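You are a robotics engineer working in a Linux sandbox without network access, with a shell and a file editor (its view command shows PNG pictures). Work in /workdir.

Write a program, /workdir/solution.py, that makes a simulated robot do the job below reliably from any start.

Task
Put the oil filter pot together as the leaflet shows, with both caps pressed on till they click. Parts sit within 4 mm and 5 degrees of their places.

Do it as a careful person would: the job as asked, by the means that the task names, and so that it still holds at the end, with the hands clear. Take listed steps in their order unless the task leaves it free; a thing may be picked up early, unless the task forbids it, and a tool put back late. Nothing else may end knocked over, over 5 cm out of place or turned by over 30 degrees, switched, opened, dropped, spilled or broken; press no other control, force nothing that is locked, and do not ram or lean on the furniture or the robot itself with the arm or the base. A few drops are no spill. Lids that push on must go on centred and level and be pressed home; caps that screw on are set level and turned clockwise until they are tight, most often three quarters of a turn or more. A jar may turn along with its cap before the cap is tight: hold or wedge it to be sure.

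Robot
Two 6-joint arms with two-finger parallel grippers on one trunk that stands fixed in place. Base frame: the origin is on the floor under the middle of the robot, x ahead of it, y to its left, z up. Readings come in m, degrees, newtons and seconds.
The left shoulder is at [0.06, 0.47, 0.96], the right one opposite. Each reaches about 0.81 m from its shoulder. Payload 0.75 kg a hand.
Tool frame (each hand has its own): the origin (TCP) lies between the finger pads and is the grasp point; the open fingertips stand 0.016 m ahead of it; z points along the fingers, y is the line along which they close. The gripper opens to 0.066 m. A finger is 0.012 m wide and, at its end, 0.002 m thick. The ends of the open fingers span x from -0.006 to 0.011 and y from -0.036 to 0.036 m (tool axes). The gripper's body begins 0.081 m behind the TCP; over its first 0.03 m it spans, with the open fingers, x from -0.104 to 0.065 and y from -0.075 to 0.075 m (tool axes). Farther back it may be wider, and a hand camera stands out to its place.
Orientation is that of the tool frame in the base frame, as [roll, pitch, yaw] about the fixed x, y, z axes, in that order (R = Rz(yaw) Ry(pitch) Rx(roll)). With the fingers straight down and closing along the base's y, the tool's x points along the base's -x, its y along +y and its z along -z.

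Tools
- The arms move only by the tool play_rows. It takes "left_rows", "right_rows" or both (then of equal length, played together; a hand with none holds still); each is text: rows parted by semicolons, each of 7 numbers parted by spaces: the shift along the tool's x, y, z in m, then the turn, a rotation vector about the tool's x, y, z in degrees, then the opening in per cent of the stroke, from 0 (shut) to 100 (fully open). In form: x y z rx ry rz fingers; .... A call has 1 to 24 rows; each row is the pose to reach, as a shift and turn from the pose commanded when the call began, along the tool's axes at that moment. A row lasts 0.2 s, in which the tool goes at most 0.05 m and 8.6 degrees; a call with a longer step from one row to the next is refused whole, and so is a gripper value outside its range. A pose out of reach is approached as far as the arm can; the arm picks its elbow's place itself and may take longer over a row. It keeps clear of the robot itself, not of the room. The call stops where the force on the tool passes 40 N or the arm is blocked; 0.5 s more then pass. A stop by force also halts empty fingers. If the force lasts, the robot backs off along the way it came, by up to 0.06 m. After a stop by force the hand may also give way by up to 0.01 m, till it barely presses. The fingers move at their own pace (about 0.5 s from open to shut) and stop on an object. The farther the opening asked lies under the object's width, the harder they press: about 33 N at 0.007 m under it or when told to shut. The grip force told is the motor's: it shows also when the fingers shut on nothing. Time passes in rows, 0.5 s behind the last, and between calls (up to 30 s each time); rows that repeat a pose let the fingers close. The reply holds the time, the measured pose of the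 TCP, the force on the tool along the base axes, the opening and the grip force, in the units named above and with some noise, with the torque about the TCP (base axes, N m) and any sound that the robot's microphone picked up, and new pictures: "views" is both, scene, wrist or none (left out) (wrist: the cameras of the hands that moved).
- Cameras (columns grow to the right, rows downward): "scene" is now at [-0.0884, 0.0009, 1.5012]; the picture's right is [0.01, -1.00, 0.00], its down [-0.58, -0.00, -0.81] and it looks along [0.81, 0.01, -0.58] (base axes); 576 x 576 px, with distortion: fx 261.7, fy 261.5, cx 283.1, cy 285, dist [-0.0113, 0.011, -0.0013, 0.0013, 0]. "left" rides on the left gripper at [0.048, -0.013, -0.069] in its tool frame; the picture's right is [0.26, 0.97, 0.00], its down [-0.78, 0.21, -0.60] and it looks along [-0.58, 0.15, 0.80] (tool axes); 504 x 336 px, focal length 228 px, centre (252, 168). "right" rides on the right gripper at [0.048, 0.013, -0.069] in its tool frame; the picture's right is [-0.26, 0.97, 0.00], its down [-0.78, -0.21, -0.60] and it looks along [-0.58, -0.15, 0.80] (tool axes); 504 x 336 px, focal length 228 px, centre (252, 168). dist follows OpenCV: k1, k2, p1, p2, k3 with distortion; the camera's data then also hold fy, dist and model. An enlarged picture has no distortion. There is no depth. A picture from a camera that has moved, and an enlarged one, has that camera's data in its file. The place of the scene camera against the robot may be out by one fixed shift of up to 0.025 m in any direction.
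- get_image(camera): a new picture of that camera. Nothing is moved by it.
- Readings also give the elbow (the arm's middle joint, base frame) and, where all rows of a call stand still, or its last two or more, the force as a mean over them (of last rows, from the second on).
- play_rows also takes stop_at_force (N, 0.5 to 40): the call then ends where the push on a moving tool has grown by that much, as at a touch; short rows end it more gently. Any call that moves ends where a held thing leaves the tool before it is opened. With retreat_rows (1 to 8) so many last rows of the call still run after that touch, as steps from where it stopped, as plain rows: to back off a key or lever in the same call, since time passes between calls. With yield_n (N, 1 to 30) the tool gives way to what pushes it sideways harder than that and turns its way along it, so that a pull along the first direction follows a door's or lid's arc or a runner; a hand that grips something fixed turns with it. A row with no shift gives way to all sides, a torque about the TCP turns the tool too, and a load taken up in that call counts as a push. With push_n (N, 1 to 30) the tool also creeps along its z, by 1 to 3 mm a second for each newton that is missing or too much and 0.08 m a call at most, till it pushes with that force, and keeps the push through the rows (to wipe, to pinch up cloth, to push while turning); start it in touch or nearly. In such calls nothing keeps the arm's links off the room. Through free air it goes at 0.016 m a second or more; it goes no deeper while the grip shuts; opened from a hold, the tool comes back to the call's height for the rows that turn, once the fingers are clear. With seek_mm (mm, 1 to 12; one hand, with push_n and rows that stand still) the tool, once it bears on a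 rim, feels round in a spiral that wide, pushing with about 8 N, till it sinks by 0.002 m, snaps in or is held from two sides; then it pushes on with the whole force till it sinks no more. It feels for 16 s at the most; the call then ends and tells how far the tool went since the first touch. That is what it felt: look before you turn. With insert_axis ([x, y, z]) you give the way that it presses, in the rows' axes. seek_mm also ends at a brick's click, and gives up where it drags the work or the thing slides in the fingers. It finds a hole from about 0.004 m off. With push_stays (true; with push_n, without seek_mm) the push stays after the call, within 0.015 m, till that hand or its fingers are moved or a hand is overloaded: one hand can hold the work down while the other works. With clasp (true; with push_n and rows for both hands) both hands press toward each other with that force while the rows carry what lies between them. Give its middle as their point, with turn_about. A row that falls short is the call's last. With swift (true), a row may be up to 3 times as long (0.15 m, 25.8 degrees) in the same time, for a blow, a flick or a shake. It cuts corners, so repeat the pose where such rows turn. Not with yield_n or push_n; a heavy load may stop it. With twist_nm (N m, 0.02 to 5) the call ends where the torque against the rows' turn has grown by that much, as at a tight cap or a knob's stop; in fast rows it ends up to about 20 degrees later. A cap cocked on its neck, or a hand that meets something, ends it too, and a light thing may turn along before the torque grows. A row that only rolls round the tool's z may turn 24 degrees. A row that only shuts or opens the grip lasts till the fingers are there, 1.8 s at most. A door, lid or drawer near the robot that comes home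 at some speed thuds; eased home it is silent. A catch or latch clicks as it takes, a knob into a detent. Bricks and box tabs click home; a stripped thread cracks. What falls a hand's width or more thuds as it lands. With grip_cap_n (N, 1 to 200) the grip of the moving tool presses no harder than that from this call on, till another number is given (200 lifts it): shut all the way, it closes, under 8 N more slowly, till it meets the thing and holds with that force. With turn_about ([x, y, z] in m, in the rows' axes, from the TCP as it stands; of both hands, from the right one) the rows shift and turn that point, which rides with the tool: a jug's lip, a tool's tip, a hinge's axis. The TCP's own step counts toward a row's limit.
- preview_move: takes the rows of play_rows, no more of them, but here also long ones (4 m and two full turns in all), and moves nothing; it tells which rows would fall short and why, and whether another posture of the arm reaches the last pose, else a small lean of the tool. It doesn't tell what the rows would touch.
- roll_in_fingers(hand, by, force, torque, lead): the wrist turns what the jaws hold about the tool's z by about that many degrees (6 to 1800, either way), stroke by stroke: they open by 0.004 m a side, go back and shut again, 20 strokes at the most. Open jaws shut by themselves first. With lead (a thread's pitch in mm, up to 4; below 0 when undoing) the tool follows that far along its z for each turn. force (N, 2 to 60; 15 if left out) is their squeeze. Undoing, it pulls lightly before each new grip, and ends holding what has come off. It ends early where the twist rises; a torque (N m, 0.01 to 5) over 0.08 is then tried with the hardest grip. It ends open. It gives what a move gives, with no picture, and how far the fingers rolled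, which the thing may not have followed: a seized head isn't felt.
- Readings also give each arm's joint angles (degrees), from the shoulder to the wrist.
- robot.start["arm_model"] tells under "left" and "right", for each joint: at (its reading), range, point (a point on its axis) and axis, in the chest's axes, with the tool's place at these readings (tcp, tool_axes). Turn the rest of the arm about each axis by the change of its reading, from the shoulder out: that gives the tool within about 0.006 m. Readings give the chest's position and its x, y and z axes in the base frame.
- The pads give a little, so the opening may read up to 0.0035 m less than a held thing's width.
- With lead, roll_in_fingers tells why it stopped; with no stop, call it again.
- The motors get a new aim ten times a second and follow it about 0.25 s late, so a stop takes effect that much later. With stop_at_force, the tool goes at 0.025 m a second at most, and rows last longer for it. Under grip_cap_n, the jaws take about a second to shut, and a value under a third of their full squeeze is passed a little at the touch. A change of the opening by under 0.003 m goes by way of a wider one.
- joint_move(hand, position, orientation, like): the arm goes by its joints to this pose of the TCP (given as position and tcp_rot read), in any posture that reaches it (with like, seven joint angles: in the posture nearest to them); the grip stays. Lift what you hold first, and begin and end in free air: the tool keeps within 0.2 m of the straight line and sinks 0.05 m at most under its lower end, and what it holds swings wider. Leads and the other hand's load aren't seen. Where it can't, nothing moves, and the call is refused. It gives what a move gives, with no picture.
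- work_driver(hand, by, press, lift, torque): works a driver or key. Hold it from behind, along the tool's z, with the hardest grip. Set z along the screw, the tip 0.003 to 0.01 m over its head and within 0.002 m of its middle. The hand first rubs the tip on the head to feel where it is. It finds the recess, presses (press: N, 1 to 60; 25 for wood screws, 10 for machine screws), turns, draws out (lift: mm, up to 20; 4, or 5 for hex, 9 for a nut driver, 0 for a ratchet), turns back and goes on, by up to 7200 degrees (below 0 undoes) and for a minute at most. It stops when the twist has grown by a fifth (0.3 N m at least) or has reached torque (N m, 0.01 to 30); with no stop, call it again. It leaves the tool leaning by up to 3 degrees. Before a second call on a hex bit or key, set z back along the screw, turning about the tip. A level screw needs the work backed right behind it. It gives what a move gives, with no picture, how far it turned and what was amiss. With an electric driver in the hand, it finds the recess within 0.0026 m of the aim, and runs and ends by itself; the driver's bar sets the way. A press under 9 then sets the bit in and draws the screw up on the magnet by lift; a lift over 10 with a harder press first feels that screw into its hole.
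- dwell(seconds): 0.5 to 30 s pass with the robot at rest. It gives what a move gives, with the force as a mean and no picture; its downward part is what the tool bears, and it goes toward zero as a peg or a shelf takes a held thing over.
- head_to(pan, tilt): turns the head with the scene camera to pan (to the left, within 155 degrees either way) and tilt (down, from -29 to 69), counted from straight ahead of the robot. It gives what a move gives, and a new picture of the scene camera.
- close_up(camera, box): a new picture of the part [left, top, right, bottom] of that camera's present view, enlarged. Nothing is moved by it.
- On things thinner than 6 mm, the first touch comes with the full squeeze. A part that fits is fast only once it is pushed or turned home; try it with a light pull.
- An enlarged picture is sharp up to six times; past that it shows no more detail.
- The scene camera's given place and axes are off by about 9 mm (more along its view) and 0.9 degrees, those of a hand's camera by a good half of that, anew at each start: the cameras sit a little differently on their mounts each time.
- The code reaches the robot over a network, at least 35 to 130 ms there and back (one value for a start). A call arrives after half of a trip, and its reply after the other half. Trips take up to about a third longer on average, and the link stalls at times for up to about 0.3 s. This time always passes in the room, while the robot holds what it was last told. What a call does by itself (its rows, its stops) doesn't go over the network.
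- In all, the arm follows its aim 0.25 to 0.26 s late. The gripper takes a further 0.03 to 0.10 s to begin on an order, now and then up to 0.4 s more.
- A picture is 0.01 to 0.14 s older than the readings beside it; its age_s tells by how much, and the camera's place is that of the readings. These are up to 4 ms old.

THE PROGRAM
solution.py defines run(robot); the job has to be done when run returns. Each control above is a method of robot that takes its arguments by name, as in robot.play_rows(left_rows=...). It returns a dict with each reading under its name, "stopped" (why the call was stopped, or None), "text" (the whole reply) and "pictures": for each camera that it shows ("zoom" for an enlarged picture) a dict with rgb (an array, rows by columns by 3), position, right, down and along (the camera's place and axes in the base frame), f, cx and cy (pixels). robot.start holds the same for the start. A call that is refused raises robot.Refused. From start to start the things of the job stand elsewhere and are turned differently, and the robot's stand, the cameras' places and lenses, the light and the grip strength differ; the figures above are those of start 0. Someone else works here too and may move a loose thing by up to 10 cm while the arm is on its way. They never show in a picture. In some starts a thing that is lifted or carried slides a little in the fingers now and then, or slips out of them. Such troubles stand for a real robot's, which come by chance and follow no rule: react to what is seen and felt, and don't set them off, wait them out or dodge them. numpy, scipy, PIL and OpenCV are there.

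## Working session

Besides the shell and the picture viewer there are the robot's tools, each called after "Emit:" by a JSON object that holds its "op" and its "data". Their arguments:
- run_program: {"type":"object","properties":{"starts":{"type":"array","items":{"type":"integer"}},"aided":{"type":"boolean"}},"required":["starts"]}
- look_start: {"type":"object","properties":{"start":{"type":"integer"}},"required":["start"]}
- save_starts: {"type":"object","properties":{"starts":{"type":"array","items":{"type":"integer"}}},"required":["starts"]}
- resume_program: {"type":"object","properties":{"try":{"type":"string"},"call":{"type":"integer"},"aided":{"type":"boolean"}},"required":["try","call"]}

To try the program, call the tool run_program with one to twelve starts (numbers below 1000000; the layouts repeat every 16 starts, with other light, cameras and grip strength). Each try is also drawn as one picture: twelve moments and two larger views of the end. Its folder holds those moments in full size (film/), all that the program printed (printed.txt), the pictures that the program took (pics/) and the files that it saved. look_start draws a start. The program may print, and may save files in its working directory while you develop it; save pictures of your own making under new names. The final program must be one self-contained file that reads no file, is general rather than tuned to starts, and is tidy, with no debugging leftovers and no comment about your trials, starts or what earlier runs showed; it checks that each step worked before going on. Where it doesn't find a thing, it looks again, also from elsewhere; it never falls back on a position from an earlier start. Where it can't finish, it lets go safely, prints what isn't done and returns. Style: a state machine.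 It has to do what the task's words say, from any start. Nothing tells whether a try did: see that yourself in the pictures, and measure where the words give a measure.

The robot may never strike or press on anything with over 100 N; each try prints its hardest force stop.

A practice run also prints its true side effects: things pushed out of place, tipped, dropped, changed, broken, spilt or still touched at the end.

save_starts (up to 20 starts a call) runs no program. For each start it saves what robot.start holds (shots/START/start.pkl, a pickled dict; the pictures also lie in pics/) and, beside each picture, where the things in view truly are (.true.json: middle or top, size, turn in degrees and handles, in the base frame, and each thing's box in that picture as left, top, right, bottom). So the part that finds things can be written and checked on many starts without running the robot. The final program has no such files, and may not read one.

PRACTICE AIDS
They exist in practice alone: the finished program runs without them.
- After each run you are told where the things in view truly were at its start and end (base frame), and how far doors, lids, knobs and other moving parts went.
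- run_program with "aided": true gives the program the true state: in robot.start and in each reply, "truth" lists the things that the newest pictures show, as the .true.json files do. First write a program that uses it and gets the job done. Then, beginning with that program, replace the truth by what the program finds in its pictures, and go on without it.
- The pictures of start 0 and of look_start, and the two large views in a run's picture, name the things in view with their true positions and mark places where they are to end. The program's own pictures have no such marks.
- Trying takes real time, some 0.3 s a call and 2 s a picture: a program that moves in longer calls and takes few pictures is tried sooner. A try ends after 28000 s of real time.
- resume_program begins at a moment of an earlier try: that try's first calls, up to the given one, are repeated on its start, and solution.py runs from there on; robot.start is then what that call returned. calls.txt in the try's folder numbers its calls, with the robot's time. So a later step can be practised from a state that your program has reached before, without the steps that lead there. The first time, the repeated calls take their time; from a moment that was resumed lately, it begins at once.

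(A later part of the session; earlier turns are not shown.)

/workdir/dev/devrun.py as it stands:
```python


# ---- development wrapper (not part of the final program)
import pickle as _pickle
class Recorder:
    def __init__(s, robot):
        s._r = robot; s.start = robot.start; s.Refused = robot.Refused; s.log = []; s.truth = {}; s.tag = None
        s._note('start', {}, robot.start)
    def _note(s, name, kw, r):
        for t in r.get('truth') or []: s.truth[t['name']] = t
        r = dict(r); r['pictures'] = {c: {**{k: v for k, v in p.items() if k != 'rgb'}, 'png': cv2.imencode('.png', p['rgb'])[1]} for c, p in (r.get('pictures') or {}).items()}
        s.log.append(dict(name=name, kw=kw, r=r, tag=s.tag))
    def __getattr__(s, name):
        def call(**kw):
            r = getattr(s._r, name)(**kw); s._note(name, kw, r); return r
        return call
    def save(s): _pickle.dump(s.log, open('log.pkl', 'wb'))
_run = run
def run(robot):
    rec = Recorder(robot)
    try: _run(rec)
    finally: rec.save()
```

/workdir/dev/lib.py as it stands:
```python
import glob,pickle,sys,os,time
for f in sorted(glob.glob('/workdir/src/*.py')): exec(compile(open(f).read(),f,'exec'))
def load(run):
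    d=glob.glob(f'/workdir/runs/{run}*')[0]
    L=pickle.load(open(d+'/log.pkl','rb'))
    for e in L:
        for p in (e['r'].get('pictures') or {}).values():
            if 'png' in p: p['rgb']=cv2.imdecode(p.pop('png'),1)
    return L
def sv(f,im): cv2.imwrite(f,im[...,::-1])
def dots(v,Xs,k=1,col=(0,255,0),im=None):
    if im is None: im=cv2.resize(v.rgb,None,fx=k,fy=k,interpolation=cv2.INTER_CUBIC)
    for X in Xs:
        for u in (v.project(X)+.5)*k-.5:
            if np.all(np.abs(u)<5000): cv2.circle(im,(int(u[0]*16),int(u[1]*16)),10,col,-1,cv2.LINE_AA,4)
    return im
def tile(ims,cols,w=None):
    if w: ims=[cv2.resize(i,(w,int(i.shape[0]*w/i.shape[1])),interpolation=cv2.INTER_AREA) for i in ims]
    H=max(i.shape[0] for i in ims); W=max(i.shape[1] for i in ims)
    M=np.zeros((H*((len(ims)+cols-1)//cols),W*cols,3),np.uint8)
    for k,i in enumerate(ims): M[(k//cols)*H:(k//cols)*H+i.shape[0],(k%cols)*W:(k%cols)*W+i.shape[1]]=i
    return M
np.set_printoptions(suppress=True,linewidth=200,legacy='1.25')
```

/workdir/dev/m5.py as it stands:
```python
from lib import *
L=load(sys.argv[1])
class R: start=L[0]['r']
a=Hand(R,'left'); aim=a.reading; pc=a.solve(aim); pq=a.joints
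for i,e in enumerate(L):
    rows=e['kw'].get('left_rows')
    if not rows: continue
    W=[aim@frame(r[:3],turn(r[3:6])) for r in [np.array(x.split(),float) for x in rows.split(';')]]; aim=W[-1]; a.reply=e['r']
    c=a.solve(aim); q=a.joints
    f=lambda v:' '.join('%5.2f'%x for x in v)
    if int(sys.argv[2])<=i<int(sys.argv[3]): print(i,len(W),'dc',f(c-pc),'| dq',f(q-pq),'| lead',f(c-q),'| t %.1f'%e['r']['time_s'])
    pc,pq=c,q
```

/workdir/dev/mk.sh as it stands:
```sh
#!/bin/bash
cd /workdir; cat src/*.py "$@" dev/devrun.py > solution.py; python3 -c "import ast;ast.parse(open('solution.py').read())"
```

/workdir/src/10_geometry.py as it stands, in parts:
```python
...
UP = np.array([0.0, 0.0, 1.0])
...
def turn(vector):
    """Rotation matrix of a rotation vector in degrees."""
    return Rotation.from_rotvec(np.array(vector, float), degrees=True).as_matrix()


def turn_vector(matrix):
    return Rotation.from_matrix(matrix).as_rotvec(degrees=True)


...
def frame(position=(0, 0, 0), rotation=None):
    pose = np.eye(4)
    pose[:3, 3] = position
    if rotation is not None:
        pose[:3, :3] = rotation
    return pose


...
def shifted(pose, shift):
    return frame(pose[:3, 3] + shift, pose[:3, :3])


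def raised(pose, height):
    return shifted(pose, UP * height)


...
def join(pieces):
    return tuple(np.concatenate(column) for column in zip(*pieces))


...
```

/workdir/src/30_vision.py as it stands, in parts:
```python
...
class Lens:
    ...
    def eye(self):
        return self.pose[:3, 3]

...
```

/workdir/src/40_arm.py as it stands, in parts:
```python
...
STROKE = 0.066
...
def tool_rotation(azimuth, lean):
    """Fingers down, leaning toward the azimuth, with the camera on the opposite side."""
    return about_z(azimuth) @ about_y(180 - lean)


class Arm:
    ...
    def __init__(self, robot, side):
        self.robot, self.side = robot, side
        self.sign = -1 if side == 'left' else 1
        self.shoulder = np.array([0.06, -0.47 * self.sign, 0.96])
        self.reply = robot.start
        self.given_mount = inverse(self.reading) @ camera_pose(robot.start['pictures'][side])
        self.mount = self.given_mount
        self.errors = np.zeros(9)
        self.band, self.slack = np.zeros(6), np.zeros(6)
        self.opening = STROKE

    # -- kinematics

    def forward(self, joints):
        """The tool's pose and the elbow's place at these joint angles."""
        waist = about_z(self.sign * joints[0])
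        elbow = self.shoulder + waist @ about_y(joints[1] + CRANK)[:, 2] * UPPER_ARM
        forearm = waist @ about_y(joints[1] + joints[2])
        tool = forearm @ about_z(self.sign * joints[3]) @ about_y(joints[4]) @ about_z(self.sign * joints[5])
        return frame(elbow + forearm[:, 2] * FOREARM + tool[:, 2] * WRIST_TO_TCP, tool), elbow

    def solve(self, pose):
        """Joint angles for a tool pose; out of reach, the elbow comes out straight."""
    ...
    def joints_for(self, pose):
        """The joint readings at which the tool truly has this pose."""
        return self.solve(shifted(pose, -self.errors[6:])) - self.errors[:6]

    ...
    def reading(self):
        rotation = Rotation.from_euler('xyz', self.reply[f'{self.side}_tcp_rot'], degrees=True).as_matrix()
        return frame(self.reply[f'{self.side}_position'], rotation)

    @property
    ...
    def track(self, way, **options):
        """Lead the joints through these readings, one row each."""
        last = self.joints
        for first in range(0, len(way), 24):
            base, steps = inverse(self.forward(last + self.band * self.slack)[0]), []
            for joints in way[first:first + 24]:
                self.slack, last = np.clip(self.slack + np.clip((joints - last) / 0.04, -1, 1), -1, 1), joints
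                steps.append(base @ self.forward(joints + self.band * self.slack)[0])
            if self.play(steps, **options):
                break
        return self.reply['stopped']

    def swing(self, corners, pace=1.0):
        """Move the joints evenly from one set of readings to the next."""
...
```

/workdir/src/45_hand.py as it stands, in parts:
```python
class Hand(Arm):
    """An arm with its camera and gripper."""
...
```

```bash
cd /workdir/dev && python3 m5.py 010_start14 1 30; python3 - <<'E'
from lib import *
L=load('011_start3')
class R: start=L[0]['r']
a=Hand(R,'left')
for e in L[12:24]:
    a.reply=e['r']; j=np.array(e['r']['left_joint angles']); print(j,(np.delete(j,2)-a.joints).round(2),e['r']['left_position'],e['r']['left_tcp_rot'],e['r']['left_ft_force'])
print(L[15]['kw']); print(L[15]['r']['text'])
E
```

```text
1 6 dc -24.88  0.28 12.55  1.26 -28.63 -64.46 | dq -25.27  0.08 11.45  1.58 -27.60 -64.42 | lead  0.39  0.20  1.10 -0.32 -1.03 -0.04 | t 1.8
2 2 dc  0.00  0.00  0.00  0.00  0.00  0.00 | dq  0.04  0.05 -0.03 -0.08 -0.03 -0.06 | lead  0.35  0.16  1.13 -0.24 -1.00  0.02 | t 2.8
3 2 dc  0.00  0.00  0.00  0.00  0.00  0.00 | dq  0.00 -0.01  0.06 -0.00 -0.05 -0.00 | lead  0.35  0.17  1.07 -0.24 -0.96  0.02 | t 3.7
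4 2 dc  0.00  0.00  0.00  0.00  0.00  0.00 | dq  0.00  0.08 -0.11 -0.01  0.13  0.01 | lead  0.34  0.09  1.18 -0.23 -1.09  0.01 | t 4.7
5 2 dc -0.12  0.28 -0.41  0.03  0.12 -0.11 | dq -0.01  0.07  0.21  0.09 -0.18 -0.02 | lead  0.24  0.30  0.56 -0.29 -0.79 -0.08 | t 5.6
6 2 dc -0.12  0.29 -0.41  0.03  0.13 -0.11 | dq  0.01  0.33 -0.15 -0.03  0.12  0.01 | lead  0.11  0.26  0.30 -0.23 -0.78 -0.20 | t 6.6
7 2 dc -0.12  0.29 -0.41  0.03  0.13 -0.11 | dq -0.12  0.27 -0.06  0.07 -0.09 -0.31 | lead  0.11  0.28 -0.05 -0.27 -0.56  0.00 | t 7.5
8 2 dc -0.12  0.29 -0.42  0.03  0.13 -0.11 | dq -0.19  0.07  0.13  0.13 -0.29 -0.10 | lead  0.19  0.50 -0.60 -0.38 -0.13 -0.01 | t 8.5
9 2 dc -0.11  0.29 -0.42  0.03  0.13 -0.11 | dq -0.11  0.41 -0.53  0.04  0.03 -0.10 | lead  0.18  0.38 -0.49 -0.38 -0.03 -0.02 | t 9.4
10 2 dc -0.11  0.29 -0.43  0.03  0.14 -0.11 | dq -0.01  0.06 -0.09  0.01 -0.07 -0.01 | lead  0.07  0.61 -0.83 -0.37  0.18 -0.11 | t 10.4
11 2 dc -0.11  0.30 -0.43  0.03  0.14 -0.11 | dq -0.30  0.41 -0.40  0.04  0.09 -0.19 | lead  0.26  0.50 -0.86 -0.38  0.23 -0.02 | t 11.3
12 2 dc  0.11 -0.30  0.43 -0.03 -0.14  0.11 | dq  0.01 -0.06  0.06  0.01 -0.10  0.01 | lead  0.37  0.26 -0.50 -0.42  0.19  0.08 | t 12.3
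13 2 dc  0.11 -0.29  0.43 -0.03 -0.14  0.11 | dq -0.01  0.02 -0.03  0.00  0.01 -0.01 | lead  0.49 -0.05 -0.04 -0.45  0.05  0.19 | t 13.2
14 2 dc  0.11 -0.29  0.42 -0.03 -0.13  0.11 | dq  0.07  0.01  0.01  0.10  0.09 -0.03 | lead  0.53 -0.35  0.37 -0.57 -0.18  0.32 | t 14.2
15 2 dc  0.12 -0.29  0.42 -0.03 -0.13  0.11 | dq  0.14  0.00  0.40 -0.06 -0.11  0.12 | lead  0.51 -0.64  0.39 -0.54 -0.20  0.31 | t 15.2
16 2 dc  0.12 -0.29  0.41 -0.03 -0.13  0.11 | dq  0.07 -0.01  0.43 -0.04 -0.22  0.06 | lead  0.55 -0.93  0.38 -0.53 -0.11  0.36 | t 16.1
17 2 dc  0.12 -0.29  0.41 -0.03 -0.13  0.11 | dq  0.13 -0.06  0.63  0.04 -0.26  0.10 | lead  0.54 -1.15  0.16 -0.60  0.03  0.36 | t 17.1
18 2 dc  0.12 -0.28  0.41 -0.03 -0.12  0.11 | dq  0.10 -0.20  0.07 -0.02  0.03  0.10 | lead  0.56 -1.23  0.49 -0.62 -0.12  0.37 | t 18.0
19 2 dc  0.12 -0.28  0.40 -0.03 -0.12  0.11 | dq -0.01 -0.20  0.24 -0.01  0.07 -0.01 | lead  0.69 -1.31  0.65 -0.64 -0.31  0.49 | t 19.0
20 2 dc  0.12 -0.28  0.40 -0.03 -0.12  0.11 | dq  0.28 -0.55  0.85 -0.07 -0.31  0.27 | lead  0.52 -1.04  0.19 -0.60 -0.12  0.34 | t 19.9
21 2 dc  0.12 -0.28  0.39 -0.03 -0.12  0.11 | dq  0.03 -0.09  0.19 -0.01 -0.10  0.03 | lead  0.61 -1.22  0.40 -0.62 -0.13  0.43 | t 20.9
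22 2 dc  0.12 -0.28  0.39 -0.03 -0.12  0.11 | dq  0.15 -0.29  0.24 -0.03 -0.05  0.15 | lead  0.57 -1.21  0.55 -0.63 -0.20  0.39 | t 21.8
23 2 dc  0.12 -0.28  0.39 -0.03 -0.11  0.12 | dq  0.24 -0.47  0.81 -0.07 -0.24  0.22 | lead  0.46 -1.02  0.13 -0.59 -0.07  0.28 | t 22.8
24 2 dc -0.12  0.28 -0.39  0.03  0.11 -0.12 | dq  0.00  0.01 -0.03 -0.00  0.02  0.00 | lead  0.34 -0.75 -0.23 -0.56  0.02  0.17 | t 23.7
25 2 dc -0.12  0.28 -0.39  0.03  0.12 -0.11 | dq -0.00 -0.08  0.10  0.01 -0.13 -0.01 | lead  0.22 -0.39 -0.72 -0.54  0.27  0.06 | t 24.7
26 2 dc -0.12  0.28 -0.39  0.03  0.12 -0.11 | dq -0.12  0.01 -0.26  0.02  0.05 -0.02 | lead  0.23 -0.13 -0.86 -0.53  0.34 -0.04 | t 25.6
27 2 dc -0.12  0.28 -0.40  0.03  0.12 -0.11 | dq -0.01  0.01 -0.31  0.02  0.10 -0.00 | lead  0.12  0.15 -0.95 -0.52  0.35 -0.15 | t 26.6
28 2 dc -0.12  0.28 -0.40  0.03  0.12 -0.11 | dq -0.06  0.02 -0.57 -0.06  0.24 -0.04 | lead  0.06  0.41 -0.78 -0.43  0.23 -0.22 | t 27.5
29 2 dc -0.17 -0.20  0.28  0.04 -0.08 -0.17 | dq -0.01  0.03 -0.08  0.00  0.05 -0.01 | lead -0.10  0.18 -0.42 -0.39  0.10 -0.38 | t 28.5
[42.4 21.   0.  59.   1.6 74.3 -3.1] [-0.03  0.12 -0.15  0.05  0.09 -0.01] [0.4589, 0.0983, 1.091] [-179.8, 25.8, 134.6] [5.1, -5.0, 3.7]
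[42.4 22.4  0.  58.8  1.  75.  -2.6] [-0.01  0.19 -0.28 -0.05  0.16 -0.05] [0.461, 0.099, 1.0779] [180.0, 23.9, 135.1] [-4.9, 5.0, -3.8]
[43.3 31.5  0.  40.4  0.5 83.2 -1.6] [-0.01  0.18 -0.25  0.03  0.17 -0.1 ] [0.4786, 0.0731, 1.0969] [179.8, 25.0, 135.1] [-6.1, 5.5, -3.6]
[43.3 32.   0.  39.1  0.8 84.1 -1.6] [ 0.02  0.03  0.04 -0.03 -0.09  0.05] [0.4782, 0.0723, 1.099] [-179.9, 24.8, 135.0] [-4.9, 5.1, -2.7]
[43.3 31.3  0.  40.4  0.7 83.  -1.6] [-0.    0.26 -0.39 -0.04  0.32  0.03] [0.4782, 0.0724, 1.0994] [180.0, 25.5, 135.0] [5.6, -5.1, 2.3]
[43.4 31.5  0.  40.8  0.6 83.1 -1.6] [ 0.04  0.08 -0.17 -0.09  0.08 -0.02] [0.4776, 0.0724, 1.0939] [180.0, 24.6, 135.0] [-6.5, 5.9, -3.8]
[44.  26.   0.  47.9  0.5 80.3 -1.1] [ 0.03  0.18 -0.33 -0.06  0.15 -0.08] [0.4617, 0.0798, 1.1065] [-179.9, 25.8, 135.0] [7.4, -6.1, 4.3]
[44.  26.4  0.  48.7  0.5 79.9 -1.1] [ 0.    0.15 -0.15  0.02  0.09 -0.02] [0.4625, 0.0791, 1.0988] [180.0, 25.1, 134.9] [1.4, -0.5, 2.9]
[44.  26.4  0.  48.8  0.5 79.8 -1.1] [-0.02  0.09 -0.17  0.04  0.08 -0.04] [0.4625, 0.0788, 1.0975] [180.0, 25.0, 134.9] [-0.2, 0.7, 0.1]
[44.  26.4  0.  48.3  0.2 81.  -0.5] [-0.05  0.1  -0.11  0.01  0.02 -0.06] [0.4608, 0.0814, 1.0994] [-180.0, 24.3, 135.5] [-3.5, 3.5, -3.8]
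[44.3 25.1  0.  49.6  0.4 79.8 -0.6] [-0.03  0.11 -0.21  0.05  0.1  -0.02] [0.4573, 0.0802, 1.1049] [-179.9, 25.5, 135.1] [6.7, -5.6, 4.3]
[44.3 24.7  0.  51.   0.4 79.  -1.1] [-0.04  0.   -0.   -0.   -0.    0.03] [0.4566, 0.0805, 1.101] [179.9, 25.3, 134.5] [6.2, -5.5, 4.1]
{'left_rows': '-0.00012 -0.00103 -0.00055 0.28431 -0.05584 0.09430 100.00000; -0.00023 -0.00205 -0.00106 0.56864 -0.10827 0.18883 100.00000'}
time_s: 22.5
left_position: [0.4782, 0.0723, 1.099]
left_tcp_rot: [-179.9, 24.8, 135.0]
left_ft_force: [-4.9, 5.1, -2.7]
left_ft_torque: [-0.05, -0.13, 0.04]
left_finger_gap: 0.066
left_finger_force: 0.1
left_joint angles: [43.3, 32.0, 0.0, 39.1, 0.8, 84.1, -1.6]
left_elbow: [0.213, 0.326, 1.1829]
right_position: [0.3009, -0.4696, 1.1571]
right_tcp_rot: [179.9, -0.7, 179.9]
right_ft_force: [-0.2, -0.3, 0.3]
right_ft_torque: [-0.02, -0.05, 0.01]
right_finger_gap: 0.066
right_finger_force: 0.0
right_joint angles: [0.0, -19.0, 0.0, 90.8, 0.1, 109.0, 0.1]
right_elbow: [0.0181, -0.4702, 1.263]
left joints allow a turn about the tool's z of: [170.0, -170.0]
chest position: [-0.0, 0.0002, 0.96]
chest axes: [[1.0, 0.0, 0.0], [0.0, 1.0, 0.0], [0.0, 0.0, 1.0]]
head pan, tilt: [4.2, 42.7]
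```

```bash
cd /workdir/dev && cat > m6.py <<'E'
from lib import *
L=load(sys.argv[1])
class R: start=L[0]['r']
a=Hand(R,'left'); aim=a.reading; pc=a.solve(aim); pq=a.joints
def jac(q):
    P=a.forward(q)[0]; J=[]
    for k in range(6):
        Q=a.forward(q+np.eye(6)[k]*.01)[0]; J.append(np.r_[(Q-P)[:3,3],np.radians(turn_vector(Q[:3,:3]@P[:3,:3].T))]/np.radians(.01))
    return np.array(J).T
for i,e in enumerate(L):
    rows=e['kw'].get('left_rows')
    if not rows: continue
    W=[aim@frame(r[:3],turn(r[3:6])) for r in [np.array(x.split(),float) for x in rows.split(';')]]; aim=W[-1]; a.reply=e['r']
    c=a.solve(aim); q=np.delete(e['r']['left_joint angles'],2); tau=-jac(q).T@np.r_[a.force,e['r']['left_ft_torque']]
    f=lambda v:' '.join('%5.2f'%x for x in v)
    if int(sys.argv[2])<=i<int(sys.argv[3]): print(i,'dc',f((c-pc)[[0,1,2,4]]),'| dq',f((q-pq)[[0,1,2,4]]),'| lead',f((c-q)[[0,1,2,4]]),'| tau',f(tau[[0,1,2,4]]),'| off',f((a.reading-aim)[:3,3]*1000))
    pc,pq=c,q
E
python3 m6.py 010_start14 1 28;python3 m6.py 011_start3 10 34
```

```text
1 dc -24.88  0.28 12.55 -28.63 | dq -25.20  0.24 11.30 -27.49 | lead  0.32  0.04  1.25 -1.13 | tau -0.11  0.58  0.54  0.08 | off -0.30  2.70  7.30
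2 dc  0.00  0.00  0.00  0.00 | dq  0.00  0.00  0.00  0.00 | lead  0.32  0.04  1.25 -1.13 | tau  0.21  0.63  0.51  0.00 | off -0.10  2.50  7.10
3 dc  0.00  0.00  0.00  0.00 | dq  0.00  0.00  0.00 -0.10 | lead  0.32  0.04  1.25 -1.03 | tau  0.10  0.34  0.28 -0.02 | off -0.10  2.50  6.90
4 dc  0.00  0.00  0.00  0.00 | dq  0.00  0.00  0.10  0.00 | lead  0.32  0.04  1.15 -1.03 | tau -0.03  0.80  0.68  0.09 | off -0.10  2.50  6.80
5 dc -0.12  0.28 -0.41  0.12 | dq  0.00  0.20  0.00  0.00 | lead  0.20  0.13  0.74 -0.91 | tau  0.20  0.90  0.01 -0.52 | off -1.40  2.11  5.11
6 dc -0.12  0.29 -0.41  0.13 | dq  0.00  0.20  0.00  0.00 | lead  0.09  0.21  0.33 -0.78 | tau -0.11 -0.04 -0.76 -0.71 | off -2.20  1.61  3.21
7 dc -0.12  0.29 -0.41  0.13 | dq -0.10  0.30  0.00 -0.10 | lead  0.07  0.20 -0.08 -0.56 | tau  0.28 -0.60 -1.25 -0.89 | off -2.29  1.51  1.51
8 dc -0.12  0.29 -0.42  0.13 | dq -0.20  0.10 -0.10 -0.20 | lead  0.16  0.39 -0.40 -0.22 | tau  0.03 -0.58 -1.62 -1.19 | off -2.39  1.92  0.41
9 dc -0.11  0.29 -0.42  0.13 | dq -0.20  0.40 -0.40  0.00 | lead  0.24  0.29 -0.42 -0.09 | tau -0.22 -0.51 -1.83 -1.30 | off -1.69  1.32  0.22
10 dc -0.11  0.29 -0.43  0.14 | dq  0.00  0.10 -0.20  0.00 | lead  0.13  0.48 -0.65  0.04 | tau -0.23 -0.80 -1.95 -1.25 | off -2.69  1.02  0.32
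11 dc -0.11  0.30 -0.43  0.14 | dq -0.30  0.30 -0.30  0.00 | lead  0.31  0.48 -0.78  0.18 | tau -0.34 -0.16 -1.44 -1.16 | off -1.49  2.03 -0.78
12 dc  0.11 -0.30  0.43 -0.14 | dq  0.00  0.00  0.00  0.00 | lead  0.43  0.18 -0.35  0.04 | tau  0.37 -0.31 -1.29 -0.95 | off  0.01  1.92 -0.58
13 dc  0.11 -0.29  0.43 -0.14 | dq  0.00  0.10 -0.10  0.00 | lead  0.54 -0.21  0.18 -0.09 | tau -0.69 -0.52 -0.58 -0.22 | off  1.61  1.92 -0.58
14 dc  0.11 -0.29  0.42 -0.13 | dq  0.20  0.00  0.10  0.00 | lead  0.46 -0.51  0.50 -0.22 | tau  0.23  0.96  1.59  0.90 | off  2.31  1.32 -0.79
15 dc  0.12 -0.29  0.42 -0.13 | dq  0.10  0.00  0.40 -0.10 | lead  0.47 -0.80  0.52 -0.26 | tau -0.26  0.81  1.68  0.99 | off  2.91  0.81 -3.09
16 dc  0.12 -0.29  0.41 -0.13 | dq  0.00 -0.10  0.40 -0.20 | lead  0.59 -0.99  0.53 -0.18 | tau  0.30  0.38  1.70  1.24 | off  4.00  0.51 -5.39
17 dc  0.12 -0.29  0.41 -0.13 | dq  0.10  0.00  0.60 -0.20 | lead  0.60 -1.27  0.34 -0.11 | tau  0.35  0.39  2.06  1.55 | off  4.30 -0.09 -8.39
18 dc  0.12 -0.28  0.41 -0.12 | dq  0.20 -0.20  0.10  0.00 | lead  0.52 -1.36  0.65 -0.23 | tau  0.13  0.72  2.00  1.36 | off  4.70 -0.30 -7.20
19 dc  0.12 -0.28  0.40 -0.12 | dq  0.00 -0.30  0.30  0.00 | lead  0.64 -1.34  0.75 -0.36 | tau  0.23  0.43  2.18  1.63 | off  5.20  0.50 -7.00
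20 dc  0.12 -0.28  0.40 -0.12 | dq  0.20 -0.40  0.70 -0.20 | lead  0.56 -1.22  0.45 -0.28 | tau -0.11 -0.02  1.70  1.44 | off  3.59  0.09 -7.30
21 dc  0.12 -0.28  0.39 -0.12 | dq  0.10 -0.20  0.30 -0.20 | lead  0.58 -1.30  0.54 -0.19 | tau -0.25  0.55  2.02  1.39 | off  4.69  0.09 -7.60
22 dc  0.12 -0.28  0.39 -0.12 | dq  0.10 -0.20  0.20  0.00 | lead  0.60 -1.38  0.73 -0.31 | tau  0.09  0.02  1.92  1.60 | off  4.59 -0.21 -6.61
23 dc  0.12 -0.28  0.39 -0.11 | dq  0.20 -0.50  0.80 -0.20 | lead  0.52 -1.15  0.32 -0.22 | tau -0.15  0.39  2.13  1.56 | off  3.29 -0.32 -7.41
24 dc -0.12  0.28 -0.39  0.11 | dq  0.00  0.00  0.00 -0.10 | lead  0.40 -0.88 -0.07 -0.01 | tau -0.22  0.14  0.85  0.59 | off  1.79 -0.31 -7.31
25 dc -0.12  0.28 -0.39  0.12 | dq  0.00 -0.10  0.00  0.00 | lead  0.28 -0.50 -0.46  0.11 | tau -0.31 -1.02 -0.99 -0.32 | off  0.29 -0.31 -7.20
26 dc -0.12  0.28 -0.39  0.12 | dq -0.10  0.00 -0.20  0.00 | lead  0.26 -0.22 -0.65  0.22 | tau -0.07 -0.45 -0.75 -0.38 | off -0.31  0.19 -5.80
27 dc -0.12  0.28 -0.40  0.12 | dq  0.00  0.00 -0.20  0.10 | lead  0.14  0.06 -0.85  0.24 | tau -0.05 -0.95 -1.46 -0.66 | off -1.50 -0.00 -4.10
10 dc -1.56 -5.95  9.34 -4.91 | dq -1.50 -4.40  9.30 -4.90 | lead -0.13 -1.76  1.01 -0.69 | tau  0.15  0.06  1.95  1.73 | off  3.03 -2.48 -11.16
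11 dc -0.05  2.08  0.10 -0.04 | dq  0.00  0.60  0.50 -0.30 | lead -0.18 -0.28  0.61 -0.43 | tau -0.19 -0.65 -1.48 -0.99 | off -0.35 -0.89  0.78
12 dc -0.17 -2.24 -0.35  0.26 | dq -0.20 -1.10  0.00 -0.10 | lead -0.15 -1.42  0.27 -0.08 | tau -0.10  0.99  2.23  1.51 | off  1.95 -2.88 -11.56
13 dc  0.17  2.62 -0.41  0.42 | dq  0.00  1.40 -0.20  0.70 | lead  0.02 -0.20  0.06 -0.36 | tau  0.20 -1.15 -2.28 -1.48 | off -0.76  0.83 -1.82
14 dc  0.93  9.17 -18.58  8.30 | dq  0.90  9.10 -18.40  8.20 | lead  0.04 -0.13 -0.12 -0.26 | tau -0.12 -0.89 -1.99 -1.73 | off  0.01  1.40 -2.10
15 dc  0.01 -0.11  0.00  0.01 | dq  0.00  0.50 -1.30  0.90 | lead  0.05 -0.74  1.18 -1.15 | tau  0.22 -0.45 -1.46 -1.38 | off  1.23  1.88 -1.06
16 dc  0.04 -2.43  1.66 -1.18 | dq  0.00 -0.70  1.30 -1.10 | lead  0.08 -2.46  1.54 -1.23 | tau  0.09  0.28  1.50  1.56 | off  4.01 -2.27 -16.04
17 dc  0.03  2.18 -0.23  0.40 | dq  0.10  0.20  0.40  0.10 | lead  0.01 -0.49  0.91 -0.94 | tau -0.15 -0.95 -2.12 -1.84 | off  0.21  1.06 -0.56
18 dc  0.67 -6.99  7.51 -2.78 | dq  0.60 -5.50  7.10 -2.80 | lead  0.08 -1.97  1.32 -0.91 | tau  0.43  0.92  2.45  2.01 | off  3.49 -2.18 -12.19
19 dc  0.06  2.36  0.16  0.13 | dq  0.00  0.40  0.80 -0.40 | lead  0.14 -0.02  0.68 -0.38 | tau  0.34  1.36  1.15  0.41 | off  0.55  0.93  4.32
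20 dc  0.03  0.04 -0.38  0.45 | dq  0.00  0.00  0.10 -0.10 | lead  0.17  0.02  0.19  0.17 | tau  0.15  0.23  0.06 -0.01 | off  1.07  0.28  1.52
21 dc  0.01 -0.66 -0.53  0.55 | dq  0.00  0.00 -0.50  1.20 | lead  0.18 -0.64  0.16 -0.49 | tau  0.01 -1.33 -1.82 -1.11 | off  1.00  1.13 -5.65
22 dc  0.20 -2.68  2.46 -1.69 | dq  0.30 -1.30  1.30 -1.20 | lead  0.08 -2.02  1.32 -0.97 | tau  0.38  1.01  2.37  1.82 | off  4.26 -1.73 -12.57
23 dc -0.18 -0.11  0.96 -0.34 | dq  0.00 -0.40  1.40 -0.80 | lead -0.11 -1.74  0.88 -0.52 | tau  0.24  1.01  2.32  1.75 | off  2.59 -3.66 -11.77
24 dc -0.09  2.01 -0.20  0.33 | dq  0.00  0.60  0.20  0.50 | lead -0.19 -0.32  0.49 -0.68 | tau -0.16 -0.90 -1.76 -1.24 | off -1.92 -0.83 -1.21
25 dc -0.04 -2.24 -0.50 -0.11 | dq  0.00 -0.80 -0.50 -0.20 | lead -0.24 -1.77  0.49 -0.59 | tau  0.19  0.66  1.56  1.18 | off  1.48 -3.61 -15.03
26 dc -0.18  2.52 -0.18  0.02 | dq -0.20  0.50  0.10 -0.50 | lead -0.22  0.25  0.20 -0.07 | tau -0.08  0.43  0.61  0.33 | off -1.38 -0.60  3.86
27 dc -0.03  0.09 -0.06  0.36 | dq -0.10  0.20  0.10  0.00 | lead -0.14  0.14  0.05  0.28 | tau -0.56  0.41  0.28  0.07 | off -0.73 -1.15  1.74
28 dc  0.19 -1.91 -0.32  0.39 | dq  0.00  0.00 -0.50  1.20 | lead  0.04 -1.77  0.22 -0.53 | tau  0.33 -1.19 -0.61  0.06 | off  3.70 -0.48 -16.80
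29 dc  0.11 -0.01  0.07 -0.66 | dq  0.10  0.00  0.00 -0.30 | lead  0.06 -1.78  0.29 -0.88 | tau -0.01 -1.39 -0.79 -0.11 | off  2.94 -0.23 -16.10
30 dc  0.26  2.86 -1.60  0.38 | dq  0.20  1.20 -1.30  0.00 | lead  0.12 -0.11 -0.01 -0.50 | tau  0.34 -0.58 -1.93 -1.73 | off -0.43  1.75 -1.73
31 dc  0.02 -2.18 -0.05  0.18 | dq  0.10 -0.60 -0.50  0.30 | lead  0.04 -1.69  0.45 -0.63 | tau -0.49 -0.61  0.17  0.49 | off  2.57 -1.62 -14.86
32 dc -0.06  2.29  0.03  0.13 | dq  0.00  1.10 -0.50  0.60 | lead -0.02 -0.50  0.97 -1.10 | tau -0.34 -1.21 -2.24 -1.63 | off  0.32  0.94 -0.52
33 dc -0.12 -2.72  0.90 -0.63 | dq  0.00 -1.00  0.40 -0.70 | lead -0.14 -2.22  1.48 -1.03 | tau -0.24  0.59  1.95  1.66 | off  3.59 -3.57 -12.66
```

```bash
cd /workdir && python3 - <<'E'
s=open('src/40_arm.py').read()
s=s.replace('''        rotation = Rotation.from_euler('xyz', self.reply[f'{self.side}_tcp_rot'], degrees=True).as_matrix()
        return frame(self.reply[f'{self.side}_position'], rotation)
''','''        angles = np.delete(self.reply[f'{self.side}_joint angles'], 2)
        return frame(self.reply[f'{self.side}_position'], self.forward(angles)[0][:3, :3])
''')
s=s.replace('''                self.slack, last = np.clip(self.slack + np.clip((joints - last) / 0.04, -1, 1), -1, 1), joints
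''','''                moves = np.abs(joints - last) > self.least
                self.slack, last = np.where(moves, np.sign(joints - last), self.slack), np.where(moves, joints, last)
''')
s=s.replace("        self.opening = STROKE\n","        self.opening = STROKE\n        self.least = 0.1\n")
open('src/40_arm.py','w').write(s)
E
cat > dev/e6.py <<'E'

def run(robot):
    L = Hand(robot, 'left'); rng = np.random.default_rng(1)
    B = np.array([.1, .7, .35, .15, .3, .1])
    for P in (frame((0.46, 0.08, 1.1), tool_rotation(-45, 25)), frame((0.42, 0.3, 1.03), tool_rotation(-20, 10))):
      L.band = B; L.swing([L.joints_for(P)])
      for name, band, hold, drop in (('plain', 0 * B, 0, 0), ('comp', B, 0, 0), ('comp hold', B, 2, 0), ('funnel', B, 0, 0.0025), ('funnel hold', B, 2, 0.0025), ('plain funnel', 0 * B, 2, 0.0025)):
        E = []; robot.tag = name
        for k in range(4):
            L.band = band
            G = shifted(P, rng.uniform(-1, 1, 3) * 0.004 + UP * 5 * drop); out = []
            for i in range(5):
                G = raised(G, -drop); q = L.joints_for(G)
                L.track([(L.joints + q) / 2] + [q] * (1 + hold)); e = (L.pose - G)[:3, 3] * 1000; out.append((np.hypot(*e[:2]), e[2]))
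            E.append(out)
        E = np.sqrt((np.array(E) ** 2).mean(0))
        print(name, 'xy', E[:, 0].round(1), 'z', E[:, 1].round(1))
E
dev/mk.sh dev/e6.py
```

```text
(no output)
```

Emit:
{"op": "run_program", "data": {"starts": [3]}}

```text
start 3: the program ran to its end; ended at 291 s after 242 calls; force stops 0; side effects: none; picture: runs/012_start3/film.png
truly, at the start (base frame, m): oil filter pot middle [0.46, 0.118, 0.988], turned -90.0 degrees; filter bowl middle [0.457, 0.583, 0.962], turned 7.0 degrees; support disc middle [0.387, 0.393, 0.93], turned -96.0 degrees; felt filter ring middle [0.517, 0.447, 0.931], turned -177.0 degrees; charcoal cartridge middle [0.564, 0.368, 0.93], turned -61.0 degrees; mesh strainer middle [0.445, -0.098, 0.941], turned -90.0 degrees; oil pot lid middle [0.404, -0.284, 0.951], turned 107.0 degrees; clamp cap middle [0.452, 0.444, 0.933], turned -113.0 degrees; spout cap middle [0.346, 0.196, 0.935], turned -52.0 degrees; oil pot leaflet middle [0.447, -0.607, 1.047], turned -87.0 degrees; oil pot board middle [0.445, 0.12, 0.92], turned -90.0 degrees; tongs middle [0.65, 0.245, 0.929], turned -86.0 degrees; sheet of paper towel middle [0.655, -0.46, 0.914], its own corners [[0.58, -0.32, 0.914], [0.58, -0.6, 0.914], [0.73, -0.6, 0.914], [0.73, -0.32, 0.915]], 100% lying open
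truly, at the end (base frame, m): oil filter pot middle [0.424, 0.219, 0.988], turned -84.0 degrees; filter bowl middle [0.457, 0.583, 0.962], turned 8.0 degrees; support disc middle [0.387, 0.393, 0.93], turned -96.0 degrees; felt filter ring middle [0.517, 0.447, 0.931], turned -177.0 degrees; charcoal cartridge middle [0.564, 0.368, 0.93], turned -61.0 degrees; mesh strainer middle [0.445, -0.098, 0.941], turned -90.0 degrees; oil pot lid middle [0.404, -0.284, 0.951], turned 107.0 degrees; clamp cap middle [0.452, 0.444, 0.933], turned -113.0 degrees; spout cap middle [0.346, 0.196, 0.935], turned -52.0 degrees; oil pot board middle [0.445, 0.12, 0.92], turned -90.0 degrees; oil pot leaflet middle [0.447, -0.607, 1.047], turned -87.0 degrees; tongs middle [0.65, 0.245, 0.929], turned -86.0 degrees; utensil drawer middle [0.527, 0.382, 0.772], slid to 0.0 (shut 0.0, open 0.38); fork middle [0.645, 0.525, 0.925], turned 78.0 degrees; sheet of paper towel middle [0.655, -0.46, 0.914], its own corners [[0.58, -0.32, 0.914], [0.58, -0.6, 0.914], [0.73, -0.6, 0.914], [0.73, -0.32, 0.915]], 100% lying open; serving plate middle [0.835, 0.225, 0.926], turned -90.0 degrees
truly, parts that move: middle drawer slides from 0 (shut) to 380 (open) mm: 0 at the start, 0 to 0 on the way, 0 at the end; utensil drawer slides from 0 (shut) to 380 (open) mm: 0 at the start, 0 to 0 on the way, 0 at the end
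plain xy [4.3 0.7 0.9 1.8 1. ] z [8.5 1.8 1.3 4.  4.3]
comp xy [1.7 1.7 1.8 1.5 1. ] z [4.6 1.8 0.3 2.1 1.8]
comp hold xy [1.1 1.8 2.3 2.1 1.2] z [1.2 0.9 1.4 1.7 1. ]
funnel xy [1.7 1.7 1.6 1.2 1.7] z [2.1 1.3 1.3 0.9 1.7]
funnel hold xy [2.3 1.9 0.9 1.3 0.8] z [1.7 2.6 2.3 1.4 0.5]
plain funnel xy [2.9 1.7 1.2 1.2 0.7] z [6.  5.4 5.4 4.4 1.5]
plain xy [3.3 1.1 2.  2.6 1.5] z [5.6 3.5 3.2 2.6 1.9]
comp xy [2.7 1.5 0.8 1.1 1.6] z [1.4 1.5 1.5 1.9 2.4]
comp hold xy [1.2 1.1 1.7 1.4 0.9] z [2.4 0.9 1.1 1.1 1.4]
funnel xy [1.9 1.5 1.1 0.9 0.8] z [2.1 1.2 1.5 1.3 1.2]
funnel hold xy [2.3 1.8 0.5 1.3 1. ] z [1.  1.6 1.9 1.5 1.3]
plain funnel xy [2.8 0.9 1.6 2.3 0.7] z [5.5 1.4 2.8 3.1 1.2]
```

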